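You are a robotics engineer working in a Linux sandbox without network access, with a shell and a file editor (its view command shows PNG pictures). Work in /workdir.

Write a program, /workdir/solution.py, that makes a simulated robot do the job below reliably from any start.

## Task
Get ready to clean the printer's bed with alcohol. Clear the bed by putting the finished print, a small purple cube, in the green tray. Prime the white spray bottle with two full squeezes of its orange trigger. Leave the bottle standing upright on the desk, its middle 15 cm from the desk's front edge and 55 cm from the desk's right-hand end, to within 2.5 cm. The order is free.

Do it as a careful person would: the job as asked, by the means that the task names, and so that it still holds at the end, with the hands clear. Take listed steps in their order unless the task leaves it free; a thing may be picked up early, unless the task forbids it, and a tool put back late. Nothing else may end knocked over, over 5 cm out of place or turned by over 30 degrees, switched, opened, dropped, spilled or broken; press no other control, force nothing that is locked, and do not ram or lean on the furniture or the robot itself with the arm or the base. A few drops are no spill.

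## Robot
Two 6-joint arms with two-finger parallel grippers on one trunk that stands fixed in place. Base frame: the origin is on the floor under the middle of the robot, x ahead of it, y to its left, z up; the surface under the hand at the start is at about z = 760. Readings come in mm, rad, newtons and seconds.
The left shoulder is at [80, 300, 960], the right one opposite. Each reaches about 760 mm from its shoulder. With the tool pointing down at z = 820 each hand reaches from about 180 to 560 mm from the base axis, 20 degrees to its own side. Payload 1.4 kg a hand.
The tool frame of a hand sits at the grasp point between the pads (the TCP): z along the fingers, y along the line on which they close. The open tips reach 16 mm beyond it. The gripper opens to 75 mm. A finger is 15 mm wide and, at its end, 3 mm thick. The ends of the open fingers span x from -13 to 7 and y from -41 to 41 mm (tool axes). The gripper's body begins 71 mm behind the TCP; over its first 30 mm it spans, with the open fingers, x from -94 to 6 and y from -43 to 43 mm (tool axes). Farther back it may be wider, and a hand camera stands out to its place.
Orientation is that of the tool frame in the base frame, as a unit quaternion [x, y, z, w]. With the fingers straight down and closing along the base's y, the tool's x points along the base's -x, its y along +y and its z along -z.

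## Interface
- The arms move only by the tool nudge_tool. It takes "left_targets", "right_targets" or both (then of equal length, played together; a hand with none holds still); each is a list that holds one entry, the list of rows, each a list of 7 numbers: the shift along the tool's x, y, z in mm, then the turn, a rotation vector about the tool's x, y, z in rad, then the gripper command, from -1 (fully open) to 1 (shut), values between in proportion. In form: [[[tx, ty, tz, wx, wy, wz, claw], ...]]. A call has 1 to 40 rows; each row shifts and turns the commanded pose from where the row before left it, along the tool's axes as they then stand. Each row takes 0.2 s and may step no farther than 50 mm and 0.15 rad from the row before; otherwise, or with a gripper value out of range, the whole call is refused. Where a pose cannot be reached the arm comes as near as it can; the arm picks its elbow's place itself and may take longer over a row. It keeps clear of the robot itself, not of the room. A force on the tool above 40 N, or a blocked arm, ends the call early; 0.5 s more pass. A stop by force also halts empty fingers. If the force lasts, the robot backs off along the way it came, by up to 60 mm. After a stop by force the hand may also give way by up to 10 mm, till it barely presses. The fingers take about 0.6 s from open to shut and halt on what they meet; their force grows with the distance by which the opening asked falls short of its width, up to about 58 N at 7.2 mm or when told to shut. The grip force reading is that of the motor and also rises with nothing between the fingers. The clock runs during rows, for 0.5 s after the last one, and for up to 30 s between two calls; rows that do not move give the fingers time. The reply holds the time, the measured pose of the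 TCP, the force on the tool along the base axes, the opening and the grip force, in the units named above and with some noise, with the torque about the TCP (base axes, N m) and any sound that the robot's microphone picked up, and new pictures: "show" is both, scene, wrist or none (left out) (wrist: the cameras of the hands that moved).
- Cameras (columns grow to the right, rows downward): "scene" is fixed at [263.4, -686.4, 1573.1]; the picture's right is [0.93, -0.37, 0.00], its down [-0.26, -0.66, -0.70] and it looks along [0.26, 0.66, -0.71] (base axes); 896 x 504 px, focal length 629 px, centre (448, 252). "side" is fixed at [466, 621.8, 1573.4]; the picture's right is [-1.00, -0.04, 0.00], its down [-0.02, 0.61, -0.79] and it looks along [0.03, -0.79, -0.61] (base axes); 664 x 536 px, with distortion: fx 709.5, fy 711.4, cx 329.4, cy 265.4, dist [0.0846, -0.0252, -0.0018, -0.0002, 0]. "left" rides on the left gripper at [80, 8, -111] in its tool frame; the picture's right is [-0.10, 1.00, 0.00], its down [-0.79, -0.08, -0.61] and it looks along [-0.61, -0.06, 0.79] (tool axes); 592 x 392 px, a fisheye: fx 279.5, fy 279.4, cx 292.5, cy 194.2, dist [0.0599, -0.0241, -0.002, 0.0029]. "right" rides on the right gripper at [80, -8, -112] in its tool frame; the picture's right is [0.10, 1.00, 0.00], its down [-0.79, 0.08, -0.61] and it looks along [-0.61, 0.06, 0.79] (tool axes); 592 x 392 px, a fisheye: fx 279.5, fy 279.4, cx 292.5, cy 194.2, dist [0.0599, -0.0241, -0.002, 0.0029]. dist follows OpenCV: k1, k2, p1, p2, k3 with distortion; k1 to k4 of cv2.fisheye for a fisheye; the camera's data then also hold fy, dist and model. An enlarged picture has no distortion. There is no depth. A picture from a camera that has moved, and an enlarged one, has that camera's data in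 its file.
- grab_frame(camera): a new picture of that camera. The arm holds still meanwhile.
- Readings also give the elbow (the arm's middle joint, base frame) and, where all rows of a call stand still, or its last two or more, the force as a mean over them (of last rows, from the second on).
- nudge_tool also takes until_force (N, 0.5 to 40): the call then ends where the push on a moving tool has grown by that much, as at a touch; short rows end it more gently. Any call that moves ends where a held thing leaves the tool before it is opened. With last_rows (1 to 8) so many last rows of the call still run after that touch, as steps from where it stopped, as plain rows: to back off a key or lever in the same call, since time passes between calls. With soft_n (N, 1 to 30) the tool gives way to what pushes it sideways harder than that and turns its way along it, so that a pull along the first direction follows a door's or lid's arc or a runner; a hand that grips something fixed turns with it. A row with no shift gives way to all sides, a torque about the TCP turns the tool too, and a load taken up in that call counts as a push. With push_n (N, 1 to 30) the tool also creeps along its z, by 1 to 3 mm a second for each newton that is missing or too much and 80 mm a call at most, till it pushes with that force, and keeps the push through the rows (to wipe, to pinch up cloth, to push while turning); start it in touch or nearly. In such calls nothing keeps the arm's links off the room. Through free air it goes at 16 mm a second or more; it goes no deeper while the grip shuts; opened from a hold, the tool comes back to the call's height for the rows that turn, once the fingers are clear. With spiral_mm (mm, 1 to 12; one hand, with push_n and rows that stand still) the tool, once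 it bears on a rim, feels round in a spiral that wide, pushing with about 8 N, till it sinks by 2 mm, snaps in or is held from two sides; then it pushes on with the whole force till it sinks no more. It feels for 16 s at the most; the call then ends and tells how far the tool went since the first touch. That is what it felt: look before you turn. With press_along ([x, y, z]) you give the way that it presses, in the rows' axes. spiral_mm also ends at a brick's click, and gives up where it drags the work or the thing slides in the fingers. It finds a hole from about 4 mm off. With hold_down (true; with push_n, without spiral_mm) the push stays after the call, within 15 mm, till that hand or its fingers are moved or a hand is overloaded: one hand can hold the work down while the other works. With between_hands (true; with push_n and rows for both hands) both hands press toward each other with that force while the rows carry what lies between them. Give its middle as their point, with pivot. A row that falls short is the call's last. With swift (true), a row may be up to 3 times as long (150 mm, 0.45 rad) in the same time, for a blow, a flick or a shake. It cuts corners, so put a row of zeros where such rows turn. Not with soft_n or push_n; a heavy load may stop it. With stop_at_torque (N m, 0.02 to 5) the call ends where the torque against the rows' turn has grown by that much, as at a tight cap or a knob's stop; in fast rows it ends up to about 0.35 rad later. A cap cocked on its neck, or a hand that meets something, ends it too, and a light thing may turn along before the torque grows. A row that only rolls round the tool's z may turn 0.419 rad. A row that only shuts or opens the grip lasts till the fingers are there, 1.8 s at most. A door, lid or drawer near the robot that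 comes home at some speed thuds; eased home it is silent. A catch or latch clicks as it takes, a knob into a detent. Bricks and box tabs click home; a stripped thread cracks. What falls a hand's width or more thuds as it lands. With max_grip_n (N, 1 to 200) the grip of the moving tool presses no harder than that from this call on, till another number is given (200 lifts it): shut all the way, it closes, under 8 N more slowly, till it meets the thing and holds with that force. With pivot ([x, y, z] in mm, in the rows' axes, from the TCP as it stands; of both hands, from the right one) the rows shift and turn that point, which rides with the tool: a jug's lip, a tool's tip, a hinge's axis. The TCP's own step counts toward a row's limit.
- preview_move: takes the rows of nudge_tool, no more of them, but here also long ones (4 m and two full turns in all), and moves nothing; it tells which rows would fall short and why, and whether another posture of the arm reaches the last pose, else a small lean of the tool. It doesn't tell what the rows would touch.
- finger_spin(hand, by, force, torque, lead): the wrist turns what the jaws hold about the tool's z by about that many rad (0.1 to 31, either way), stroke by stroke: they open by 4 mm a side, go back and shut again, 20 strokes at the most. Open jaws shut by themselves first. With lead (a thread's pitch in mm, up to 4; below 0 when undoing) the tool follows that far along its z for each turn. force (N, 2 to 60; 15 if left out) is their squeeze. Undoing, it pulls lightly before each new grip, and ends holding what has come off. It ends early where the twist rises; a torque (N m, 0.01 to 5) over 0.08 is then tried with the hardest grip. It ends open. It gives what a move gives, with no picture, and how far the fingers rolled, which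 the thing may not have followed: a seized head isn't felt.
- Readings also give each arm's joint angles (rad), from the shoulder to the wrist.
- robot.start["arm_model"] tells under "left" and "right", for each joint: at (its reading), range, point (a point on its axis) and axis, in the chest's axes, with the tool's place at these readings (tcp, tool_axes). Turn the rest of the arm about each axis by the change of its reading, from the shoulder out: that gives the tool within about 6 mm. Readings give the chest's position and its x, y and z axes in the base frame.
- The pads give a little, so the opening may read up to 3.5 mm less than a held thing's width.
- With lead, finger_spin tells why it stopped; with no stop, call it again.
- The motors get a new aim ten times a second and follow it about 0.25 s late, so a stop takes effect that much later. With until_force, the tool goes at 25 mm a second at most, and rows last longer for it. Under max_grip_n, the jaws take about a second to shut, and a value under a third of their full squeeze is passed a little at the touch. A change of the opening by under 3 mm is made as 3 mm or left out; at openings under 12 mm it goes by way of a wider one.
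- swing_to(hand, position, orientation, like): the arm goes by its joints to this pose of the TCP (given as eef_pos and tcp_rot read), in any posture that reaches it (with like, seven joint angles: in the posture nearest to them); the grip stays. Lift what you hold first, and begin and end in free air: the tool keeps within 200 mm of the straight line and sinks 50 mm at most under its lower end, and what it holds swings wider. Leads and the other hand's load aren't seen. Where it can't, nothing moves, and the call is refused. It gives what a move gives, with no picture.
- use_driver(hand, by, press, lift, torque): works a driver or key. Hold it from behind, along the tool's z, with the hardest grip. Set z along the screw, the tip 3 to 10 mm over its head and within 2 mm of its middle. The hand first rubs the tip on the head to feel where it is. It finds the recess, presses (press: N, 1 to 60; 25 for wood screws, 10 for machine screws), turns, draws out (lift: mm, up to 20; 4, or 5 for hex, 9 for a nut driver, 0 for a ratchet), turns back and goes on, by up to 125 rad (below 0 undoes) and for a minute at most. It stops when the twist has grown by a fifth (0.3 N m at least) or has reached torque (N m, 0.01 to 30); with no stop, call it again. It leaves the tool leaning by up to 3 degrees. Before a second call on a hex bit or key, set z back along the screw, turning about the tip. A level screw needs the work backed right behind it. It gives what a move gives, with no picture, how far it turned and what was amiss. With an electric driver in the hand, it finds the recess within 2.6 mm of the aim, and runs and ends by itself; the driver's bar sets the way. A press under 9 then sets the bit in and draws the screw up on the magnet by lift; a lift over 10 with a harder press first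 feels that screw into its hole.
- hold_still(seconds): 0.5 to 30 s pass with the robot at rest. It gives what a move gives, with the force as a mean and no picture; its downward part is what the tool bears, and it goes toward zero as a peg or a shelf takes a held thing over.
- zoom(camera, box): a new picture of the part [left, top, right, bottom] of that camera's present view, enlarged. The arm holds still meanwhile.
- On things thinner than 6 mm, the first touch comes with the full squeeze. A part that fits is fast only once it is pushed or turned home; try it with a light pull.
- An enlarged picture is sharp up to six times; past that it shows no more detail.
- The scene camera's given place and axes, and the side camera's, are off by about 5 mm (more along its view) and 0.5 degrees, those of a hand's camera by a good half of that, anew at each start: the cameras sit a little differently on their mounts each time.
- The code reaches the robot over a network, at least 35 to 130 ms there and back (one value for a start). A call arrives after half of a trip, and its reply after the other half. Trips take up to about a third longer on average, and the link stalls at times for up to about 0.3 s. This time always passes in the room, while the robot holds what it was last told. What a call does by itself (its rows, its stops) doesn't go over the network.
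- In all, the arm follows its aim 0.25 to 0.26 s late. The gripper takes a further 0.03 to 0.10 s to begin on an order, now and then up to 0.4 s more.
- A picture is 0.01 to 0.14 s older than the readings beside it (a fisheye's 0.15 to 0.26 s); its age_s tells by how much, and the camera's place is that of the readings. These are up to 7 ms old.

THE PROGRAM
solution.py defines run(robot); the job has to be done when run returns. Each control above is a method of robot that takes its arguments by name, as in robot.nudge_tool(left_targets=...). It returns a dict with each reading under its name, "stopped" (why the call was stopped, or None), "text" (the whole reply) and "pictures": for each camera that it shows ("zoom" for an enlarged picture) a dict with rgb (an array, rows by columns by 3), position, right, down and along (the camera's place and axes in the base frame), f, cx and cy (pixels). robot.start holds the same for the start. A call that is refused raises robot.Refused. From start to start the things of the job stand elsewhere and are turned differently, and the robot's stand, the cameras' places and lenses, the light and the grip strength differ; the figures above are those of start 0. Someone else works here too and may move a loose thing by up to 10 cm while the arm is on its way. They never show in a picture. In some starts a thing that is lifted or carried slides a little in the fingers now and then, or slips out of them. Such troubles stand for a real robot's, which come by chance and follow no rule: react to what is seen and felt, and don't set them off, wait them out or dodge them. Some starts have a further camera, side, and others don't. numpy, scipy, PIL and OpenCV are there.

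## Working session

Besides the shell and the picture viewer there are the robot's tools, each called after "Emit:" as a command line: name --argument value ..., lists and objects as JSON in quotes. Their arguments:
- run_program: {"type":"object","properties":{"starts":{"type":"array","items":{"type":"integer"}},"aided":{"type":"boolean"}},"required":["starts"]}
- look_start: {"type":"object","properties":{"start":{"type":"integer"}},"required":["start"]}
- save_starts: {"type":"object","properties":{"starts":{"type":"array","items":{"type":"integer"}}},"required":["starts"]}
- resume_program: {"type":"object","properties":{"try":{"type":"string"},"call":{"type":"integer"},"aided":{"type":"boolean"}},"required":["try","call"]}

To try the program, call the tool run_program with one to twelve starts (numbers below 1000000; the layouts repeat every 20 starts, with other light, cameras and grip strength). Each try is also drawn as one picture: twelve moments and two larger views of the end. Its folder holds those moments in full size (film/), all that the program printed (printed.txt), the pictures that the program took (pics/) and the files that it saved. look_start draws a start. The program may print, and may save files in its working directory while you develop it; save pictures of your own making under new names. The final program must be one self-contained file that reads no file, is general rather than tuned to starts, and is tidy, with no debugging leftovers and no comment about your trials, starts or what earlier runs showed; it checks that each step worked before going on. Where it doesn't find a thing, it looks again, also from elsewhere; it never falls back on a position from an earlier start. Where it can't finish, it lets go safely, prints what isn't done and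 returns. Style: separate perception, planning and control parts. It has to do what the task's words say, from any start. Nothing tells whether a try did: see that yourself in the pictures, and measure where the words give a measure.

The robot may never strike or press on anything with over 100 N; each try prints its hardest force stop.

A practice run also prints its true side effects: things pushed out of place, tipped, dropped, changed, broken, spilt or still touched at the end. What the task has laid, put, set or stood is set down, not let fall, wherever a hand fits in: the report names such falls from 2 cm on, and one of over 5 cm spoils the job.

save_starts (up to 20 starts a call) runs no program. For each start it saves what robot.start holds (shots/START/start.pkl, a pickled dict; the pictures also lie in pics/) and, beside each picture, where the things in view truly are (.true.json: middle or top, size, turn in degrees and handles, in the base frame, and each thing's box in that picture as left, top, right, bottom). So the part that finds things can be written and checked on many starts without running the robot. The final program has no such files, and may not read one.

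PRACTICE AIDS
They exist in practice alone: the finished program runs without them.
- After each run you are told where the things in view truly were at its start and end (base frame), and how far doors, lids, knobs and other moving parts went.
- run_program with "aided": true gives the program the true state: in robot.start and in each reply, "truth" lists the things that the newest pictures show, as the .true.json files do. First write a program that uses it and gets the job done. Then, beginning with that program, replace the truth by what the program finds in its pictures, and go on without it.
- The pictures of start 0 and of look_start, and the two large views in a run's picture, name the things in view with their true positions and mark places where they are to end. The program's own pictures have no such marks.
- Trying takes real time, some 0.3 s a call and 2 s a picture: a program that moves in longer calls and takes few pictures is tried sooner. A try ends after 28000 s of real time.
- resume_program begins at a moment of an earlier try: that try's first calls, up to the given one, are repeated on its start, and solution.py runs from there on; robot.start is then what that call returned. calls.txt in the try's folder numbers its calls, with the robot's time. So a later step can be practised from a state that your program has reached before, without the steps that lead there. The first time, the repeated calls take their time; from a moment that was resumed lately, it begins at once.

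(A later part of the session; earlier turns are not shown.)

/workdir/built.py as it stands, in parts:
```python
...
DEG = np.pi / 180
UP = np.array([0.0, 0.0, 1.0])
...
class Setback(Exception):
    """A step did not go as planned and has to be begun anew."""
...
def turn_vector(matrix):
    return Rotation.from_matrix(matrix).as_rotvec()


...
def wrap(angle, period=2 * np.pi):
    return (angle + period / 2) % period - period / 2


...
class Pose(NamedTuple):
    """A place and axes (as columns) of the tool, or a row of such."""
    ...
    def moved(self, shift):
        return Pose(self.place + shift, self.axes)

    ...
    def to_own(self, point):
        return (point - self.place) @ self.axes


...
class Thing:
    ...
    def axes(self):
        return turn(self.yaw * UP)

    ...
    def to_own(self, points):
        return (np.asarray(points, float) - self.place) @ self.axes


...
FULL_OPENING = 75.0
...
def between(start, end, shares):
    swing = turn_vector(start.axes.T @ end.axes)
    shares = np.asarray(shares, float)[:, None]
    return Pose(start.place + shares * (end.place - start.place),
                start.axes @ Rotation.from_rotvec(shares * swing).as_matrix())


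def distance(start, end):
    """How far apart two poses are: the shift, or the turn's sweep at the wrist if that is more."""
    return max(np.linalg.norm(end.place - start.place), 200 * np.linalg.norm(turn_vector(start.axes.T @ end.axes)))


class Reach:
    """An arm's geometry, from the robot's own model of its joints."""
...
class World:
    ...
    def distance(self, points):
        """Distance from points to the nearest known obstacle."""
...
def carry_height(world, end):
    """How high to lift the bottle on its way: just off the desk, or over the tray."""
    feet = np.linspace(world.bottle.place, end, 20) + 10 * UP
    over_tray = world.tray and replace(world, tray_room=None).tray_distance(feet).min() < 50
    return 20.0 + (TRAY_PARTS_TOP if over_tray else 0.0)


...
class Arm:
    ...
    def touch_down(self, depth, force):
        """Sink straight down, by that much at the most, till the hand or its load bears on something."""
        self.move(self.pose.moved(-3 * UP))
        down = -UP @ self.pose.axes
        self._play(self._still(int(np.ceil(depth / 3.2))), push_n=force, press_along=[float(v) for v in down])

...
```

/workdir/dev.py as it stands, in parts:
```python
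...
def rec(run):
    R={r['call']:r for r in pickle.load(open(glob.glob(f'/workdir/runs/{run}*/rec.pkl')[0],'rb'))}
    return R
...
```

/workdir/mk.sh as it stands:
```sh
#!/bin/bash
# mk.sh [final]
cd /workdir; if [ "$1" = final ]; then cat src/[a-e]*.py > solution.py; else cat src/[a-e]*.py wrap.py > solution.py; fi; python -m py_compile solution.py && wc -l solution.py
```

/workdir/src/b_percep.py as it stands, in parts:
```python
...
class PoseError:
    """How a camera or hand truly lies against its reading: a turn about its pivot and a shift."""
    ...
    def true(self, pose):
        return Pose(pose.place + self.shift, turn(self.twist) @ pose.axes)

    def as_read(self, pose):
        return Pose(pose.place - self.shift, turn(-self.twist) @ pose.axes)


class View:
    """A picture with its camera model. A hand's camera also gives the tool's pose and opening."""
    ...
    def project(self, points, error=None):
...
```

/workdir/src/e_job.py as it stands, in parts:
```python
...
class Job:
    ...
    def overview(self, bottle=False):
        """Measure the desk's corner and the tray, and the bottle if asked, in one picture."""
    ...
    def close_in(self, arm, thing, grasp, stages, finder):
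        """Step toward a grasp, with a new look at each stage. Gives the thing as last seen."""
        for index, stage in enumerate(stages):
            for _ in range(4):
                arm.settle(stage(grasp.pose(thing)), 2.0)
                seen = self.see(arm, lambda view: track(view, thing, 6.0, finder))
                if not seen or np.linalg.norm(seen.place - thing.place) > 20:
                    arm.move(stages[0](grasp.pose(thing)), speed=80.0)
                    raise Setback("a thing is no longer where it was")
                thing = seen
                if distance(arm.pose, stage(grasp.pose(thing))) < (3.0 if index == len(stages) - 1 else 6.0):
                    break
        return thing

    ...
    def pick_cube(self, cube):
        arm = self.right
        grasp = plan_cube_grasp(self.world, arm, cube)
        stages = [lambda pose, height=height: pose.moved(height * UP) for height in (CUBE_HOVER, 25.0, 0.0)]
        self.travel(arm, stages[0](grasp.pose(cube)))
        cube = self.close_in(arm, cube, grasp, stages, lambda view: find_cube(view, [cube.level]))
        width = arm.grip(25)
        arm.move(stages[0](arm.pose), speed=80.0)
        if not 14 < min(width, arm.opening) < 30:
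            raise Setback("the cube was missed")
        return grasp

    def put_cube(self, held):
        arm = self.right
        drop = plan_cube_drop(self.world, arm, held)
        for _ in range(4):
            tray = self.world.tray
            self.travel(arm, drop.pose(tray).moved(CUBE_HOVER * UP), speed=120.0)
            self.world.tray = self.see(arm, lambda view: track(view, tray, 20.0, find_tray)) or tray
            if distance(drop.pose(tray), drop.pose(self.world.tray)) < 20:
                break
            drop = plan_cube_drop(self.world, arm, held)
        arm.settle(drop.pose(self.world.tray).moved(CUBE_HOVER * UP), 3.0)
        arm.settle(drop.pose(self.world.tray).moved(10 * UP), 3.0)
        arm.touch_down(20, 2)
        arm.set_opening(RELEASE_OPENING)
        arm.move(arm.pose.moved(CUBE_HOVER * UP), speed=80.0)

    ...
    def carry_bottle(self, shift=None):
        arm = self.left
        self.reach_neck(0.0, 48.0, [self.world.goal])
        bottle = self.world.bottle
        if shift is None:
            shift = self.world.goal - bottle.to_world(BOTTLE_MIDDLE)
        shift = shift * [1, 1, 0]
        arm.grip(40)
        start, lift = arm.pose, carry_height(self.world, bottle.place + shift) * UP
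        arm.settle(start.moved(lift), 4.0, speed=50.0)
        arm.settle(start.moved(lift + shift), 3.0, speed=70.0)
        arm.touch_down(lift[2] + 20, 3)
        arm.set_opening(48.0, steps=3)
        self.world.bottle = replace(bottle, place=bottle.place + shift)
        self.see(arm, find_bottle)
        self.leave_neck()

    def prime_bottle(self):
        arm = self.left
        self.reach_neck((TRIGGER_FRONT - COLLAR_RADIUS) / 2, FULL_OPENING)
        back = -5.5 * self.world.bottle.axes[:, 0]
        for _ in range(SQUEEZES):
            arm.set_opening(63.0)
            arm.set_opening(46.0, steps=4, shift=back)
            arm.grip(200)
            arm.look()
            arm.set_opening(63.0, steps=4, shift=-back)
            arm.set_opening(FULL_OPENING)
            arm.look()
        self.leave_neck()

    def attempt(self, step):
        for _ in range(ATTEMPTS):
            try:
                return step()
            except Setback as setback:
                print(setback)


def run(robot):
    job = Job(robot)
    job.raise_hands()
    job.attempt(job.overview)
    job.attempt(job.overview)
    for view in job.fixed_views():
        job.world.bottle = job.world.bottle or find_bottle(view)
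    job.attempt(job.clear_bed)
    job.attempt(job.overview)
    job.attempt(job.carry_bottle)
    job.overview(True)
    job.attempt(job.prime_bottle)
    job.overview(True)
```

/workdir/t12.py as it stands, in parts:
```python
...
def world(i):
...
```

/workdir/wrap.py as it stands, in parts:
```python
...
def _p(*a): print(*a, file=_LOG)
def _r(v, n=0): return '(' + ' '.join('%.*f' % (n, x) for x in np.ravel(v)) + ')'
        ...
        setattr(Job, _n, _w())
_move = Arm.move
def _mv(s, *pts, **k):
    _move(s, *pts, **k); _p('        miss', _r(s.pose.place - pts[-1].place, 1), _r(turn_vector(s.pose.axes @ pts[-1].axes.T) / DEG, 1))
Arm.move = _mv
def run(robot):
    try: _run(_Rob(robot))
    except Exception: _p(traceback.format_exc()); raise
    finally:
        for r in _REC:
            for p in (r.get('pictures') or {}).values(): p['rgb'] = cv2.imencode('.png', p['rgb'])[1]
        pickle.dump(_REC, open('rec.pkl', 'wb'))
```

```bash
cd /workdir; cat > show.py <<'E'
import sys,glob,re
s=open(glob.glob(f'/workdir/runs/{sys.argv[1]}*/dbg.txt')[0]).read()
s=re.sub(r'\n +miss',' miss',s); s=re.sub(r" \d+\.\ds\n","\n",s); s=re.sub(r'\n +T ',' T ',s); s=re.sub(r'\.0\b','',s); s=re.sub(r' +',' ',s).replace("{'max_grip_n': ","{G").replace(', ',' ')
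if len(sys.argv)>2:
    s=s[s.index(sys.argv[2]):]
if len(sys.argv)>3 and sys.argv[3] in s[1:]: s=s[:s.index(sys.argv[3],1)]
print(s)
E
python show.py 010
```

```text
== raise_hands
 1 3.2 l n13 d(-154 -32 120) -> (328.7 270.9 1061.7) y0 p50 F(1 0 2) w75 g0 miss (-1.3 0.9 1.7) (-0.1 -0.2 0.2)
 2 5.9 r n10 d(-17 73 110) -> (384.4 -230.9 991.2) y0 p88 F(6 0 3) w75 g0.1 miss (0.6 -0.9 -0.7) (0.2 0.2 0.1)
== overview
 [2] plan_path (384 -230 992) c208 m19
 3 6.7 r n1 d(-0 0 1) -> (383.3 -229.8 992.4) y-0 p88 F(8 0 3) w75 g0 miss (-0.5 0.2 0.5) (-0.2 -0.1 -0.5)
 [4] find_tray tray(537 -301 760) y12 m1.00 err(6 5 -0) y1 E(0.2 0.2 0.2)8
 [4] find_desk desk(388 -509 760) y2 m0.00 err(8 1 0) y2 E(0.2 0.2 0.2)8
 [4] fit tray(537 -300 760) y13 m1.00 err(6 6 -0) y2 | desk(387 -510 760) y2 m0.84 err(7 -0 0) y2 E(0.3 0.3 0.4)9
== overview
 [4] plan_path (412 -230 996) (440 -230 992) c168 m6
 5 10.6 r n4 d(59 -3 -14) -> (440 -230.2 982.9) y0 p88 F(-11 -2 -4) w75 g0.1 miss (-0.4 0.2 -0.2) (-0 0.1 0.5)
 [6] find_tray tray(536 -305 760) y13 m0.98 err(5 1 0) y2 E(0.2 0.2 0.5)8
 [6] find_desk desk(388 -513 760) y2 m0.00 err(8 -3 0) y2 E(0.2 0.2 0.5)8
 [6] fit tray(536 -305 760) y13 m0.98 err(5 1 -0) y2 | desk(390 -515 760) y2 m0.98 err(10 -5 0) y2 E(0.2 0.2 0.4)8
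 [7] find_bottle None E(0 0 0)0
 [8] find_bottle bottle(688 86 760) y270 m0.81 err(6 4 -0) y0 E(0.7 -0.7 -0)6
== clear_bed
 9 16.4 r n3 d(0 0 0) -> (440.5 -230.8 982.4) y0 p88 F(-4 0 -2) w75 g0 {G200} 
== search
 [10] find_cube cube(659 -176 908) y15 m0.91 err(-2 4 0) y9 E(-1.8 0.5 0.5)7
== inspect_tray
 [10] plan_path (437 -267 1000) (433 -304 1010) c167 m6
 11 19.2 r n4 d(-11 -72 29) -> (431.7 -302.5 1003.7) y-1 p80 F(2 1 -2) w75 g0 miss (-1.6 1.7 1.7) (-0.1 -0.1 -0.3)
 [12] find_tray tray(535 -305 760) y13 m0.99 err(4 1 0) y2 E(0.1 0.4 0.7)7
 [13] track tray(537 -303 760) y13 m0.98 err(6 3 0) y2 E(0.4 -0.3 0.7)2
== inspect_cube
 [13] plan_path (577 -193 1011) c182 m24
 14 23.6 r n10 d(132 128 31) -> (580.1 -193.5 1009.5) y11 p56 F(-13 -2 -4) w75 g0 miss (3.4 -0.2 1.3) (0.2 -0.5 0.1)
 [15] find_cube cube(666 -178 908) y8 m1.00 err(5 2 0) y2 E(0.7 -0 0.3)1
 [15] find_bed bed(768 -198 908) y0 m0.00 err(7 1 0) y0 E(0.7 -0 0.3)1
 [15] fit cube(659 -178 908) y8 m0.99 err(-2 2 -0) y2 | bed(763 -198 908) y0 m0.56 err(2 1 0) y0 E(1 2.3 -0.1)2
== pick_cube
 [15] plan_cube_grasp (0 0 10) y11 p45
 [15] plan_path (655 -179 977) c46 m22
 16 26.8 r n5 d(75 14 -35) -> (649.6 -179.4 966.3) y12 p45 F(2 -0 1) w75 g0 miss (-5.3 -0.1 -8.4) (-0.4 1.7 0.3)
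== close_in
 17 27.7 r n1 d(8 2 16) -> (658.2 -178.5 977.5) y11 p42 F(-13 -3 -4) w75 g0.2 miss (3.3 0.8 2.8) (0.4 -0.8 -0.2)
 18 28.5 r n1 d(-10 -3 4) -> (650.5 -180.7 971.4) y12 p44 F(9 2 1) w75 g0 miss (-4.4 -1.4 -3.3) (-0.3 0.9 0.1)
 19 29.4 r n1 d(11 3 -2) -> (658.9 -177.6 983.7) y11 p41 F(-14 -4 -4) w75 g0.1 miss (4 1.7 9) (0.4 -1.6 -0.3)
 20 30.2 r n1 d(-11 -6 -19) -> (652.8 -180.5 970.2) y12 p44 F(2 1 1) w75 g0 miss (-2.1 -1.2 -4.5) (-0.1 0.8 0.6)
 [21] track cube(667 -182 908) y7 m1.00 err(6 -2 0) y1 E(0.5 2 -0.1)1
 22 31.9 r n1 d(13 -2 15) -> (663.5 -181.2 978.3) y11 p43 F(-14 -4 -4) w75 g0 miss (1.2 2 2.6) (0.1 -0.2 -0.2)
 23 32.8 r n1 d(-2 -2 8) -> (662.1 -184.1 974) y12 p43 F(14 2 4) w75 g0.1 miss (-0.2 -0.9 -1.7) (-0.1 0.1 0.2)
 [24] track cube(666 -183 908) y6 m0.97 err(5 -3 0) y0 E(0 2.3 -0)0
 25 34.7 r n2 d(-1 0 -22) -> (661.4 -183.6 950.9) y11 p43 F(10 2 1) w75 g0.1 miss (-0.3 0.6 -0.8) (-0.1 0.1 -0.2)
 [26] track cube(667 -182 908) y6 m0.97 err(6 -2 0) y0 E(1 2.3 -0)-0
 27 36.6 r n2 d(0 2 -40) -> (663.2 -182.9 930.6) y11 p42 F(1 -1 2) w75 g0 miss (0.7 0.2 3.6) (0.1 -0.6 -0.2)
 28 37.4 r n1 d(-0 2 2) -> (661.9 -182.1 927.2) y12 p43 F(-8 -1 -1) w75 g0.2 miss (-0.6 1 0.2) (0.3 0.1 0.4)
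 [29] track cube(668 -179 908) y7 m0.93 err(7 1 -0) y1 E(0.9 2.3 -0.1)0
 30 42.7 r n4 d(0 0 0) -> (662.4 -180.6 927.5) y12 p43 F(-6 -0 0) w19.4 g21.8 {G25} T cube [662 -182 918] 11 tilt 0
 31 44.1 r n4 d(-0 -0 50) -> (661.8 -180.7 977.6) y12 p43 F(-10 -2 -3) w19.4 g21.1 T cube [661 -182 968] 11 tilt 0 miss (-0.6 -0.1 0.1) (0.1 0 0)
== put_cube
 [31] plan_cube_drop (-60 21 14) y15 p54
 [31] plan_path (470 -297 893) (470 -297 833) c17 m20
 32 50.6 r n16 d(-206 -126 -103) -> (468 -298.4 831.1) y14 p52 F(-4 -1 1) w19.4 g21.4 T cube [466 -300 823] 12 tilt 9 miss (-2.3 -1.1 -2.1) (-0.2 0.5 -0.8) T cube [466 -299 823] 12 tilt 9
 [33] track tray(538 -305 760) y12 m0.86 err(7 1 -0) y1 E(0.9 0.6 -0)2
 34 52.3 r n1 d(3 3 0) -> (472.8 -296.9 832.5) y15 p53 F(-3 -0 1) w19.4 g21.3 T cube [471 -298 825] 13 tilt 10 miss (1.1 0.7 1.5) (-0.1 -0.3 0.3)
 35 53.5 r n3 d(-6 1 -46) -> (469.4 -297 789.7) y15 p54 F(1 1 3) w19.4 g20.8 T cube [468 -297 782] 13 tilt 10 miss (-2.3 0.6 -1.3) (0.3 0.1 0.1)
 36 54.3 r n1 d(-0 -0 -3) -> (468.5 -295.7 785.7) y15 p54 F(-3 -2 2) w19.4 g21.1 T cube [466 -297 778] 13 tilt 11 miss (-0.9 1.3 -1) (0 0.5 0.2)
 37 56.4 r n7 d(0 0 0) -> (472.7 -295.8 783) y15 p53 F(-2 -1 3) w19.4 g21.3 {'push_n': 2} T cube [471 -297 776] 13 tilt 10 T tray [534 -306 775] -169 tilt 0
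 38 58.2 r n3 d(0 0 0) -> (473 -296.3 783.5) y15 p53 F(-0 -0 -0) w32.5 g0 {G200} T cube [470 -297 774] 13 tilt 0
 39 59.6 r n4 d(9 -0 65) -> (473.6 -296.2 831.7) y15 p53 F(0 0 -3) w32.5 g0.1 miss (0.6 0.1 -1.8) (0.2 0.4 -0)
== overview
 [39] plan_path (444 -235 932) (444 -235 992) c14 m1
 40 63 r n11 d(4 65 148) -> (442.6 -235.2 987.1) y-0 p87 F(-8 -2 -4) w32.5 g0 miss (-1.2 0.2 -2.3) (-0.4 0.3 -0)
 [41] find_tray tray(539 -304 760) y13 m0.97 err(5 2 -0) y2 E(0.1 0 0.3)7
 [41] find_desk desk(387 -513 760) y2 m0.00 err(7 -3 0) y2 E(0.1 0 0.3)7
 [41] fit tray(538 -304 760) y12 m0.99 err(4 2 -0) y1 | desk(388 -514 760) y2 m0.98 err(8 -4 0) y2 E(0.2 0.2 -0)8
== carry_bottle
== reach_neck
 42 66.6 l n3 d(0 0 0) -> (328.2 270.6 1060.4) y0 p50 F(1 -1 0) w48 g0.1 {G200} 
 [42] plan_path (532 139 1006) c121 m91
 43 69.9 l n13 d(183 -168 -51) -> (535.2 138.8 1002.5) y-19 p46 F(-7 2 -2) w48 g0.1 miss (3 -0.4 -3.4) (0.1 0.3 0.1)
 [44] find_bottle bottle(682 79 760) y271 m0.84 err(0 -3 0) y1 E(1.7 2.1 0.3)-6
 [44] plan_neck_grasp (0 0 169) y1 p4
 [44] plan_path (594 77 912) c48 m73
 45 74.6 l n9 d(97 -52 -48) -> (592.8 76.9 918.1) y1 p2 F(-6 4 1) w48 g0 miss (-1.4 0.1 -0.1) (0.2 0.1 -0.1)
== close_in
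 [46] track bottle(672 77 760) y270 m0.81 err(-10 -6 0) y0 E(3.7 1 0.5)-11
 47 76.4 l n1 d(-13 1 8) -> (582.3 75.4 919.7) y1 p4 F(6 -3 -4) w48 g0 miss (-1.5 0.8 -3) (0.3 0.7 -0.1)
 48 77.2 l n1 d(6 -3 -1) -> (585.1 74.3 927.1) y1 p2 F(-3 2 3) w48 g0.1 miss (1.3 -0.3 4.4) (-0.6 -0.7 0.3)
 49 78 l n1 d(-7 3 -15) -> (582.5 72.5 919.2) y1 p3 F(0 -0 2) w48 g0 miss (-1.3 -2.1 -3.5) (0.4 0.3 -0.5)
 50 78.8 l n1 d(3 7 18) -> (582.3 77.7 920.2) y1 p4 F(3 -2 -3) w48 g0 miss (-1.5 3.1 -2.5) (0.2 0.6 0.5)
 [51] track bottle(673 80 760) y270 m0.83 err(-9 -2 0) y-0 E(3.8 0.8 0.4)-12
 52 81 l n3 d(46 -2 -3) -> (627.7 78.5 928.7) y1 p3 F(-7 3 1) w48 g0 miss (2.6 -0.5 4.9) (-0.3 -0.6 -0.2)
 53 81.8 l n1 d(-8 0 -13) -> (623.8 78.6 922) y1 p3 F(-0 0 1) w48 g0 miss (-1.3 -0.4 -1.8) (0.3 0.1 0.2)
 54 82.6 l n1 d(7 0 26) -> (624.9 79.2 922.3) y1 p4 F(1 -2 -3) w48 g0.1 miss (-0.2 0.2 -1.5) (-0.3 0.3 -0.2)
 [55] track bottle(673 79 760) y270 m0.78 err(-9 -3 -0) y-0 E(3.5 1.2 0.4)-11
 56 84.7 l n3 d(44 2 -15) -> (670.3 79.7 925.3) y1 p3 F(-9 4 2) w48 g0.1 miss (0.7 0.5 2) (0 -0.3 -0.4)
 57 85.6 l n1 d(-2 -4 -2) -> (670.3 77.4 924.3) y1 p3 F(-3 2 1) w48 g0 miss (0.7 -1.8 1) (-0.4 -0.3 0.1)
 58 86.5 l n1 d(-2 6 8) -> (668.7 80 919.9) y1 p3 F(-1 -0 -1) w48 g0 miss (-0.9 0.8 -3.4) (0.7 0.3 0.1)
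 59 87.3 l n1 d(4 -3 12) -> (671.1 79.6 925.9) y1 p3 F(-2 1 -3) w48 g0.1 miss (1.5 0.4 2.6) (-0.2 -0 0.2)
 [60] find_bottle None E(3.5 1.2 0.4)-11
 [60] track bottle(672 78 760) y270 m0.67 err(-10 -4 0) y-0 E(3.6 1.3 0.4)-11
 61 90.4 l n1 d(-6 -2 -6) -> (668 78.2 923.8) y1 p3 F(6 -3 -1) w48 g0.1 miss (-1 0.1 0.3) (-0.1 0 0.2)
 [62] find_bottle None E(3.6 1.3 0.4)-11
 [62] track bottle(671 75 760) y270 m0.65 err(-11 -7 -0) y-0 E(3.6 1.2 0.4)-11
 63 93.6 l n1 d(2 -4 -14) -> (668.8 75.5 926.1) y1 p3 F(-8 4 4) w48 g0.1 miss (0.9 0.3 3.1) (0 -0.3 0.1)
 64 94.5 l n1 d(-5 -1 -11) -> (666.8 74.9 918.5) y1 p3 F(3 -2 1) w48 g0 miss (-1.1 -0.3 -4.5) (-0.1 0.5 -0.4)
 65 95.4 l n1 d(5 0 31) -> (667.7 75.3 922.9) y1 p3 F(3 -1 -3) w48 g0.2 miss (-0.2 0.1 -0.1) (0.4 -0 0.3)
 [66] find_bottle None E(3.6 1.2 0.4)-11
 [66] track bottle(671 75 760) y271 m0.63 err(-11 -7 0) y2 E(3.6 1 0.4)-12
 67 99.7 l n4 d(0 0 0) -> (668.7 75 925.4) y1 p3 F(0 -0 1) w32.5 g34.3 {G40} T bottle [682 72 872] 89 tilt 0
 68 100.9 l n3 d(1 -0 20) -> (666.2 75.8 927.6) y1 p5 F(0 -0 -4) w32.5 g34.7 T bottle [680 73 873] 90 tilt 0 miss (-2.5 0.8 -17.8) (0.5 2.2 0.1)
 69 101.9 l n2 d(4 -1 21) -> (665.5 75.5 928.3) y1 p5 F(-2 1 -4) w32.5 g34 T bottle [678 73 873] 90 tilt 1 miss (-3.2 0.5 -17.1) (1.1 2.6 0)
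 70 102.9 l n2 d(3 -1 17) -> (665.8 76.5 929.9) y1 p5 F(3 -2 -7) w32.5 g34.2 T bottle [678 74 873] 89 tilt 2 miss (-2.9 1.5 -15.5) (1.6 2.5 0)
 71 103.9 l n2 d(3 -2 16) -> (666.2 75.9 936.4) y1 p4 F(8 -4 -9) w32.5 g34.6 T bottle [680 73 879] 89 tilt 1 miss (-2.5 0.9 -9) (0.9 1.6 0)
 72 106.7 l n11 d(-152 -26 -6) -> (517.3 47.8 935.7) y1 p1 F(5 -3 -6) w32.5 g34.6 T bottle [534 45 883] 89 tilt 5 miss (-0.9 2.6 -9.7) (1.3 -1.3 -0.6)
 73 107.5 l n1 d(4 -5 14) -> (517.3 45.8 948.4) y1 p2 F(-2 2 -8) w32.5 g35.1 T bottle [534 43 895] 89 tilt 4 miss (-0.9 0.6 3) (0.3 -0.8 -0.4)
 74 108.4 l n1 d(0 -0 -17) -> (518.8 43.9 946.4) y1 p3 F(-1 4 -7) w32.5 g35.1 T bottle [535 41 894] 90 tilt 3 miss (0.6 -1.3 1) (-0.2 0.2 0)
 75 109.2 l n1 d(1 -1 1) -> (519.3 43.5 944.3) y1 p3 F(-2 3 -3) w32.5 g34.5 T bottle [535 40 892] 90 tilt 3 miss (0.5 -0.4 0.9) (0 -0.2 -0)
 76 112.4 l n13 d(0 0 0) -> (526.6 38.2 925.2) y2 p1 F(-2 3 -1) w32.5 g34.7 {'push_n': 3} T bottle [543 34 873] 90 tilt 3
 77 114.2 l n5 d(0 0 0) -> (530.8 32.6 940.9) y2 p-2 F(0 1 -2) w47.6 g0 {G200} T bottle [552 35 873] 89 tilt 1
 [78] find_bottle bottle(540 39 760) y269 m0.84 err(-12 -6 -1) y0 E(4.2 -0.7 1)-9
== leave_neck
 79 118.1 l n5 d(-58 1 4) -> (477.6 31.3 956.4) y1 p-4 F(4 -3 -5) w47.6 g0 T bottle [549 36 872] 89 tilt 0 miss (1.7 1.4 15.5) (-2 -2.6 -0.6)
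 [79] plan_path (408 31 947) (330 270 1060) c2 m10
 80 123 l n18 d(-26 238 188) -> (329.6 267.8 1067.6) y-1 p51 F(-3 2 -5) w47.6 g0.1 miss (-0.4 -2.2 -1.7) (-0 0.4 -0.2)
== overview
 [80] plan_path (442 -235 993) (442 -234 992) c168 m2
 81 124.6 r n2 d(-1 -0 3) -> (442.6 -232.9 983) y-0 p88 F(6 1 1) w32.5 g0 miss (0.3 0.9 -1.1) (-0 0.1 -0)
 [82] find_tray tray(540 -306 760) y12 m0.95 err(6 0 0) y1 E(0.1 0.1 -0.2)7
 [82] find_bottle bottle(545 49 760) y271 m0.84 err(-4 3 0) y2 E(1.4 0.1 -0.2)-3
 [82] find_desk desk(385 -493 760) y1 m0.00 err(5 17 0) y1 E(1.4 0.1 -0.2)-3
 [82] fit tray(539 -308 760) y12 m0.93 err(5 -2 -0) y1 | bottle(548 48 760) y271 m0.77 err(-2 3 0) y2 | desk(386 -516 760) y1 m0.98 err(6 -6 0) y1 E(-0.3 0.2 -0.5)6
 GOAL miss seen (22.6 6.6) true (19.1 1)
== prime_bottle
== reach_neck
 83 130.3 l n3 d(0 0 0) -> (329.9 268.2 1068.3) y-1 p51 F(-0 -1 -2) w74.6 g0.1 {G200} 
 [83] plan_path (402 124 1006) c115 m85
 84 132.8 l n9 d(39 -161 -46) -> (401.9 125.6 1014.1) y-28 p44 F(-6 3 -4) w74.6 g0.1 miss (0.3 2 -1.2) (0.2 -0.1 0.2)
 [85] find_bottle bottle(549 45 760) y271 m0.83 err(0 -1 -0) y2 E(2.1 1.4 0.6)-8
 [85] plan_neck_grasp (15 0 169) y1 p4
 [85] plan_path (461 28 912) c48 m54
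 86 137.8 l n9 d(113 -77 -51) -> (462.1 27.5 923.6) y0 p2 F(-3 6 2) w74.6 g0.1 miss (0.7 -0.6 3.8) (-0.2 -0.5 0)
== close_in
 87 138.7 l n1 d(-5 5 -13) -> (459.2 29.5 913.4) y1 p3 F(0 0 2) w74.6 g0.1 miss (-2.2 1.4 -6.4) (0.6 0.8 0.2)
 88 139.5 l n1 d(8 -4 29) -> (464 25.8 927.3) y0 p2 F(1 -2 -5) w74.6 g0 miss (2.6 -2.3 7.5) (-0.5 -1 -0.3)
 89 140.8 l n1 d(-9 11 -29) -> (460.8 31.7 914.2) y1 p4 F(-0 1 4) w74.6 g0.1 miss (-0.6 3.6 -5.6) (0.5 1 0.5)
 90 141.6 l n1 d(2 -12 15) -> (461.9 26.2 923.6) y-0 p2 F(-1 3 0) w74.6 g0 miss (0.5 -1.9 3.8) (-0.3 -0.8 -0.4)
 [91] track bottle(537 40 760) y270 m0.88 err(-12 -5 0) y1 E(4.5 0.1 0.8)-9
 92 143.4 l n1 d(-16 3 2) -> (447.6 25 922.2) y1 p4 F(3 -2 -4) w74.6 g0.1 miss (-1.3 1.3 0.6) (-0.1 0.1 0.4)
 [93] track bottle(537 41 760) y269 m0.82 err(-12 -5 0) y0 E(4.4 0.1 0.8)-10
 94 145.6 l n3 d(45 -2 -6) -> (488 24.3 921.6) y0 p4 F(-3 2 0) w74.6 g0.1 miss (-0.4 -0.4 -0.6) (-0.1 0.1 -0)
 [95] track bottle(538 42 760) y270 m0.91 err(-11 -4 -0) y1 E(4.3 0.4 0.7)-9
 96 147.8 l n3 d(47 3 -0) -> (535.4 26 921.6) y0 p4 F(-6 4 1) w74.6 g0.1 miss (0.4 -0.6 0.2) (-0.2 0.1 -0)
 [97] track bottle(538 41 760) y270 m0.84 err(-11 -5 -0) y1 E(4.1 0.7 0.7)-9
 98 150.2 l n3 d(0 -0 0) -> (535.4 25.8 920.5) y0 p4 F(-3 2 2) w62.8 g1.5 {G200} 
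 99 152.8 l n6 d(-2 7 11) -> (534.4 34 918.4) y0 p4 F(-1 -0 0) w45 g49.3 {G200} stopped in row 6 (left hand): the held thing left the tool; the commanded pose is now the measured one heard: click T trig 20 T bottle [551 35 873] 95 tilt 2
 100 154.2 l n4 d(0 0 0) -> (534.4 34 918.4) y0 p4 F(-1 1 -0) w45 g49.8 {G200} 
 102 156.9 l n6 d(0 -9 -10) -> (534.7 24.2 915.2) y-0 p4 F(-3 2 1) w62.9 g0 {G200} T trig -0 T bottle [550 33 872] 93 tilt 0
 103 158.3 l n3 d(0 0 0) -> (534.9 25.1 912.4) y0 p5 F(-3 1 1) w74.9 g0 {G200} 
 105 160.5 l n3 d(-0 0 -0) -> (535 25.1 911.9) y0 p5 F(-2 1 1) w62.9 g0.1 {G200} 
 106 162.4 l n6 d(-0 9 10) -> (534.2 28.9 912) y-0 p4 F(0 -0 1) w46 g6.8 {G200} stopped in row 6 (left hand): the held thing left the tool; the commanded pose is now the measured one heard: click T trig 15.7 T bottle [549 32 873] 93 tilt 0
 107 164.1 l n4 d(0 0 0) -> (534.2 29.8 912.2) y-0 p4 F(1 -2 0) w41.7 g56.5 {G200} T trig 20 T bottle [549 31 872] 94 tilt 0
 109 166.7 l n6 d(0 -9 -10) -> (534.6 22.7 906.9) y0 p5 F(-3 3 1) w62.7 g0.1 {G200} T trig -0
 110 168.2 l n3 d(0 0 0) -> (534.9 22.3 907.2) y-0 p5 F(-3 3 1) w74.7 g0.1 {G200} 
== leave_neck
 112 170.6 l n5 d(-57 1 10) -> (478.9 22.8 905.5) y-0 p5 F(4 -2 -2) w74.7 g0.1 miss (-1 1.5 -1.7) (-0.2 0.2 -0.1)
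 [112] plan_path (404 146 978) (330 270 1060) c18 m69
 113 175.4 l n18 d(-107 250 179) -> (329.1 269.9 1071) y-0 p49 F(0 -2 -2) w74.7 g0.1 miss (-0.9 -0.1 2.1) (-0.3 -0.6 0.3)
== overview
 [113] plan_path (441 -235 990) (440 -236 992) c165 m5
 114 177 r n2 d(-6 -4 4) -> (439.9 -236 984.1) y0 p89 F(6 2 2) w32.5 g0.1 miss (-0.3 0.2 -1.9) (-0.2 0.7 -0)
 [115] find_tray tray(538 -308 760) y12 m1.00 err(4 -2 -0) y1 E(-0.1 0.2 -0.7)8
 [115] find_bottle bottle(547 42 760) y275 m0.86 err(-1 2 0) y1 E(1.4 0.3 -0.9)-2
 [115] find_desk desk(379 -498 760) y0 m0.00 err(-1 12 0) y0 E(1.4 0.3 -0.9)-2
 [115] fit tray(537 -310 760) y11 m0.98 err(3 -4 -0) y-0 | bottle(550 41 760) y275 m0.79 err(2 0 0) y1 | desk(381 -516 760) y0 m0.98 err(1 -6 0) y0 E(-0.4 0.2 -1.4)6
 GOAL miss seen (22.5 2) true (18.7 -4)
```

```bash
cd /workdir; python - <<'E'
from dev import *
R=rec('010'); r=R[99]; print({k:v for k,v in r.items() if k not in('truth','pictures','known','text') and 'right' not in k}); print(r['text'][:400]); print(R[107]['text'][:200])
E
cat > src/d_control.py <<'E'
# =============================================================================
# Control: move one arm, work its gripper and look through its camera
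# =============================================================================

# Friction lets each joint rest this far behind its command, whichever way it last turned.
JOINT_PLAY = np.array([2.5, 11.0, 7.0, 6.0, 4.0, 3.0]) / 1000


class Arm:
    """One arm, with its latest readings and the pose error that its pictures have shown.

    The joints are soft, so the command is kept as three parts: the angles wanted, the lead
    that takes up the joints' play, and the sag, which is whatever else the readings show.
    """

    def __init__(self, robot, side):
        self.robot, self.side = robot, side
        self.reach = Reach(robot.start["arm_model"][side], np.array(robot.start["chest position"]))
        self.error, self.claw = PoseError(), -1.0
        self._note(robot.start, anew=True)

    def _note(self, reply, anew):
        turned = Rotation.from_quat(reply[f"{self.side}_tcp_rot"]).as_matrix()
        self.reading = Pose(np.array(reply[f"{self.side}_eef_pos"], float), turned)
        self.opening = reply[f"{self.side}_gripper_width"]
        if anew:
            self.command, self.lead = self.reach.angles(self.reading), np.zeros(6)

    def _play(self, rows, **options):
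        """Run the rows; gives the last reply, which tells if they were stopped."""
        for first in range(0, len(rows), 40):
            batch = [[float(value) for value in row] for row in rows[first:first + 40]]
            reply = self.robot.nudge_tool(**{f"{self.side}_targets": [batch]}, **options)
            self._note(reply, anew=reply["stopped"])
            if reply["stopped"]:
                break
        return reply

    def _still(self, count):
        return [[0, 0, 0, 0, 0, 0, self.claw]] * count

    def _rows(self, poses, sag):
        """Rows through the poses, over which the allowance for sag changes to the one given."""
        angles, rows = self.reach.angles(self.reading), []
        for pose, allowance in zip(poses, np.linspace(self.sag, sag, len(poses) + 1)[1:]):
            step = self.reach.angles(self.error.as_read(pose)) - angles
            step[(np.abs(step) < 0.002 + 0.15 * JOINT_PLAY) & (step * self.lead <= 0)] = 0
            angles, self.lead = angles + step, np.where(step == 0, self.lead, JOINT_PLAY * np.sign(step))
            before, self.command = self.reach.pose(self.command), angles + self.lead + allowance
            after = self.reach.pose(self.command)
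            rows.append([*before.to_own(after.place), *turn_vector(before.axes.T @ after.axes), self.claw])
        return rows

    @property
    def pose(self):
        return self.error.true(self.reading)

    @property
    def sag(self):
        return self.command - self.lead - self.reach.angles(self.reading)

    def margin(self, poses):
        return self.reach.margin(self.error.as_read(poses))

    def move(self, *points, speed=120.0, sag=None):
        """Go through the poses in straight lines, at that speed in mm a second."""
        sag = self.sag if sag is None else sag
        poses = []
        for start, end in zip((self.pose,) + points, points):
            length = distance(start, end) + 500 * np.abs(sag - self.sag).max()
            count = 2 + int(length / min(0.2 * speed, 20))
            poses += map(Pose, *between(start, end, np.arange(1, count + 1) / count))
        stopped = self._play(self._rows(poses, sag))["stopped"]
        if stopped:
            raise Setback(f"the {self.side} arm was {stopped}")

    def settle(self, pose, tolerance, speed=80.0, tries=4):
        """Go to the pose and take out what the soft joints leave over."""
        for _ in range(tries):
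            if distance(self.pose, pose) < tolerance:
                break
            self.move(pose, speed=speed)

    def set_opening(self, opening, steps=1):
        claws = np.linspace(1 - 2 * self.opening / FULL_OPENING, 1 - 2 * opening / FULL_OPENING, steps + 1)[1:].clip(-1, 1)
        self.claw = claws[-1]
        return self._play([[0, 0, 0, 0, 0, 0, claw] for claw in claws] + self._still(1), max_grip_n=200)

    def grip(self, force):
        """Shut the fingers with that force."""
        self.claw = 1.0
        return self._play(self._still(3), max_grip_n=force)

    def look(self):
        reply = self._play(self._still(1), show="wrist")
        return View(reply["pictures"][self.side], self.reading, self.opening, self.error)

    def zoom(self, view, points):
        """An enlarged picture of the part of the last view that holds these points."""
        pixels = view.project(points)
        box = np.clip([pixels.min(0) - 12, pixels.max(0) + 12], 0, view.size).astype(int)
        reply = self.robot.zoom(camera=self.side, box=box.ravel().tolist())
        return View(reply["pictures"]["zoom"], self.reading, self.opening, view.error)


E
python - <<'E'
e=open('/workdir/src/e_job.py').read()
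e=e.replace('''        width = arm.grip(25)
''','''        arm.grip(25)
''').replace("if not 14 < min(width, arm.opening) < 30:","if not 14 < arm.opening < 30:")
e=e.replace('''        arm.settle(drop.pose(self.world.tray).moved(10 * UP), 3.0)
        arm.touch_down(20, 2)
''','''        arm.settle(drop.pose(self.world.tray).moved(12 * UP), 3.0)
        arm.move(drop.pose(self.world.tray), speed=30.0)
''')
e=e.replace('''        arm.grip(40)
        start, lift = arm.pose, carry_height(self.world, bottle.place + shift) * UP
        arm.settle(start.moved(lift), 4.0, speed=50.0)
        arm.settle(start.moved(lift + shift), 3.0, speed=70.0)
        arm.touch_down(lift[2] + 20, 3)
''','''        arm.grip(40)
        start, unloaded, lift = arm.pose, arm.sag, carry_height(self.world, bottle.place + shift) * UP
        arm.settle(start.moved(lift), 4.0, speed=50.0, tries=8)
        arm.settle(start.moved(lift + shift), 3.0, speed=70.0)
        arm.move(start.moved(shift), speed=30.0)
        arm.move(start.moved(shift), speed=50.0, sag=unloaded)
''')
e=e.replace('''        back = -5.5 * self.world.bottle.axes[:, 0]
''','')
e=e.replace('''            arm.set_opening(46.0, steps=4, shift=back)
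''','').replace("arm.set_opening(63.0, steps=4, shift=-back)","arm.set_opening(63.0, steps=4)")
e=e.replace("arm.settle(stage(grasp.pose(thing)), 2.0)","arm.settle(stage(grasp.pose(thing)), 2.5)").replace("(3.0 if index == len(stages) - 1 else 6.0)","(4.0 if index == len(stages) - 1 else 6.0)")
e=e.replace("    job.attempt(job.overview)\n    job.attempt(job.carry_bottle)","    job.overview(True)\n    job.attempt(job.carry_bottle)")
open('/workdir/src/e_job.py','w').write(e)
w=open('/workdir/wrap.py').read()
w=w.replace("""    _move(s, *pts, **k); _p('        miss', _r(s.pose.place - pts[-1].place, 1), _r(turn_vector(s.pose.axes @ pts[-1].axes.T) / DEG, 1))""",
"""    l0 = s.lead.copy(); _move(s, *pts, **k); _p('        miss', _r(s.pose.place - pts[-1].place, 1), 'sag', _r(1000 * s.sag))
    _JL.append((s.side, l0, s.lead.copy(), s.sag, s.reach.angles(s.reading), s.reach.angles(s.error.as_read(pts[-1])), s.claw))""").replace("_move = Arm.move","_move = Arm.move; _JL = []")
w=w.replace("        pickle.dump(_REC,","        pickle.dump(_JL, open('jl.pkl', 'wb')); pickle.dump(_REC,")
open('/workdir/wrap.py','w').write(w)
E
./mk.sh
```

```text
{'stopped': 'stopped in row 6 (left hand): the held thing left the tool; the commanded pose is now the measured one', 't': 152.8, 'left_eef_pos': [534.4, 34.0, 918.4], 'left_tcp_rot': [-0.015, 0.731, -0.01, 0.682], 'left_wrist_force': [-0.8, -0.3, 0.5], 'left_mean force': [2.7, -2.6, -1.34], 'left_torque': [0.08, 0.01, 0.02], 'left_gripper_width': 45.0, 'left_gripper_force': 49.3, 'left_joint angles': [0.705, 0.623, 0.0, 2.063, -1.023, 2.279, 0.094], 'left_elbow': [192.0, 187.1, 1173.9], "left joints allow a turn about the tool's z of": [2.094, -1.92], 'chest position': [0.0, -0.0, 959.9], 'chest axes': [[1.0, 0.0, 0.0], [0.0, 1.0, 0.0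], [0.0, 0.0, 1.0]], 'heard': 'click', 'stopped in row 6 (left hand)': 'the held thing left the tool; the commanded pose is now the measured one', 'call': 99, 'name': 'nudge_tool'}
t: 152.8
left_eef_pos: [534.4, 34.0, 918.4]
left_tcp_rot: [-0.015, 0.731, -0.01, 0.682]
left_wrist_force: [-0.8, -0.3, 0.5]
left_mean force: [2.7, -2.6, -1.34]
left_torque: [0.08, 0.01, 0.02]
left_gripper_width: 45.0
left_gripper_force: 49.3
left_joint angles: [0.705, 0.623, 0.0, 2.063, -1.023, 2.279, 0.094]
left_elbow: [192.0, 187.1, 1173.9]
right_eef_pos: [442.4, -233.4, 983.6]
right_tcp_rot: [0
t: 164.1
left_eef_pos: [534.2, 29.8, 912.2]
left_tcp_rot: [-0.004, 0.734, -0.006, 0.679]
left_wrist_force: [1.4, -1.8, 0.2]
left_mean force: [0.7, -0.33, 0.1]
left_torque: [0.15, -0.07, -0.05]
left_gr
1306 solution.py
```

Emit:
run_program --starts '[4]' --aided true

```text
start 4: the program ran to its end; ended at 426 s after 282 calls; force stops 1, the hardest at 40 N; side effects: bed was forced against its lock; picture: runs/011_start4/film.png
truly, at the start (base frame, mm): test cube middle [725.0, -143.0, 918.0], turned -166.0 degrees; finished parts tray middle [542.0, -238.0, 775.0], turned 153.0 degrees; alcohol spray trigger middle [570.0, 175.0, 940.0], turned to -0.0 degrees (shut 0.0, open 20.0); alcohol spray middle [570.0, 206.0, 872.0], turned 90.0 degrees; oak desk middle [846.0, 395.0, 380.0], turned -90.0 degrees; printed gear middle [470.0, -255.0, 767.0], turned -167.0 degrees; printed gear middle [542.0, -301.0, 767.0], turned 173.0 degrees; test cube middle [572.0, -249.0, 774.0], turned 170.0 degrees; printed gear middle [584.0, -317.0, 767.0], turned 153.0 degrees; printed bracket middle [556.0, -192.0, 782.0], turned 165.0 degrees; test cube middle [601.0,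 -271.0, 774.0], turned 153.0 degrees; printed bracket middle [617.0, -218.0, 782.0], turned 153.0 degrees; front right levelling wheel middle [730.0, -285.0, 875.0], turned to -0.0 degrees (shut -1080.0, open 1080.0); printed bracket middle [745.0, 290.0, 778.0], turned -66.0 degrees; front left levelling wheel middle [730.0, -113.0, 875.0], turned to -0.0 degrees (shut -1080.0, open 1080.0); test cube middle [760.0, 408.0, 770.0], turned -39.0 degrees
truly, at the end (base frame, mm): test cube middle [475.0, -181.0, 774.0], turned 157.0 degrees; finished parts tray middle [542.0, -233.0, 775.0], turned 152.0 degrees; alcohol spray trigger middle [492.0, 199.0, 940.0], turned to -0.0 degrees (shut 0.0, open 20.0); alcohol spray middle [516.0, 218.0, 872.0], turned 40.0 degrees; oak desk middle [846.0, 395.0, 380.0], turned -90.0 degrees; printed gear middle [470.0, -249.0, 767.0], turned -168.0 degrees; printed bracket middle [557.0, -188.0, 782.0], turned 165.0 degrees; test cube middle [573.0, -245.0, 774.0], turned 169.0 degrees; printed gear middle [541.0, -296.0, 767.0], turned 172.0 degrees; test cube middle [601.0, -268.0, 774.0], turned 152.0 degrees; printed gear middle [583.0, -314.0, 767.0], turned 152.0 degrees; printed bracket middle [617.0, -216.0, 782.0], turned 152.0 degrees; front right levelling wheel middle [740.0, -285.0, 875.0], turned to -0.0 degrees (shut -1080.0, open 1080.0); front left levelling wheel middle [740.0, -113.0, 875.0], turned to -0.0 degrees (shut -1080.0, open 1080.0); print bed middle [824.0, -199.0, 896.0], slid to 100.5 (shut -50.0, open 110.0); build sheet middle [827.0, -198.0, 907.0], turned -90.0 degrees
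truly, parts that move: alcohol spray trigger turns from 0 (shut) to 20 (open) degrees: -0 at the start, -0 to 20 on the way, -0 at the end; front right levelling wheel turns from -1080 (shut) to 1080 (open) degrees: -0 at the start, -0 to -0 on the way, -0 at the end; front left levelling wheel turns from -1080 (shut) to 1080 (open) degrees: -0 at the start, -0 to -0 on the way, -0 at the end; print bed slides from -50 (shut) to 110 (open) mm: 110 at the start, 100.5 to 110 on the way, 100.5 at the end; printer start button slides from 0 (shut) to 2 (open) mm: -0 at the start, -0 to -0 on the way, -0 at the end; menu knob turns from 0 (shut) to 280 (open) degrees: 0 at the start, 0 to 0 on the way, 0 at the end; rear left levelling wheel turns from -1080 (shut) to 1080 (open) degrees: -0 at the start, -0 to -0 on the way, -0 at the end; light bar switch turns from -13 (shut) to 13 (open) degrees: 13 at the start, 13 to 13 on the way, 13 at the end
a thing is no longer where it was
the right arm was stopped in row 3 (right hand): the force on the tool passed its limit at 40 N (the readings are from after the stop); the commanded pose is now the measured one
the cube is no longer where it was
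a thing is no longer where it was
the cube was missed
the left arm was stopped in row 3 (left hand): the arm was blocked; the commanded pose is now the measured one
the left arm was stopped in row 3 (left hand): the arm was blocked; the commanded pose is now the measured one
the left arm was stopped in row 3 (left hand): the arm was blocked; the commanded pose is now the measured one
a thing is no longer where it was
a thing is no longer where it was
a thing is no longer where it was
a thing is no longer where it was
```

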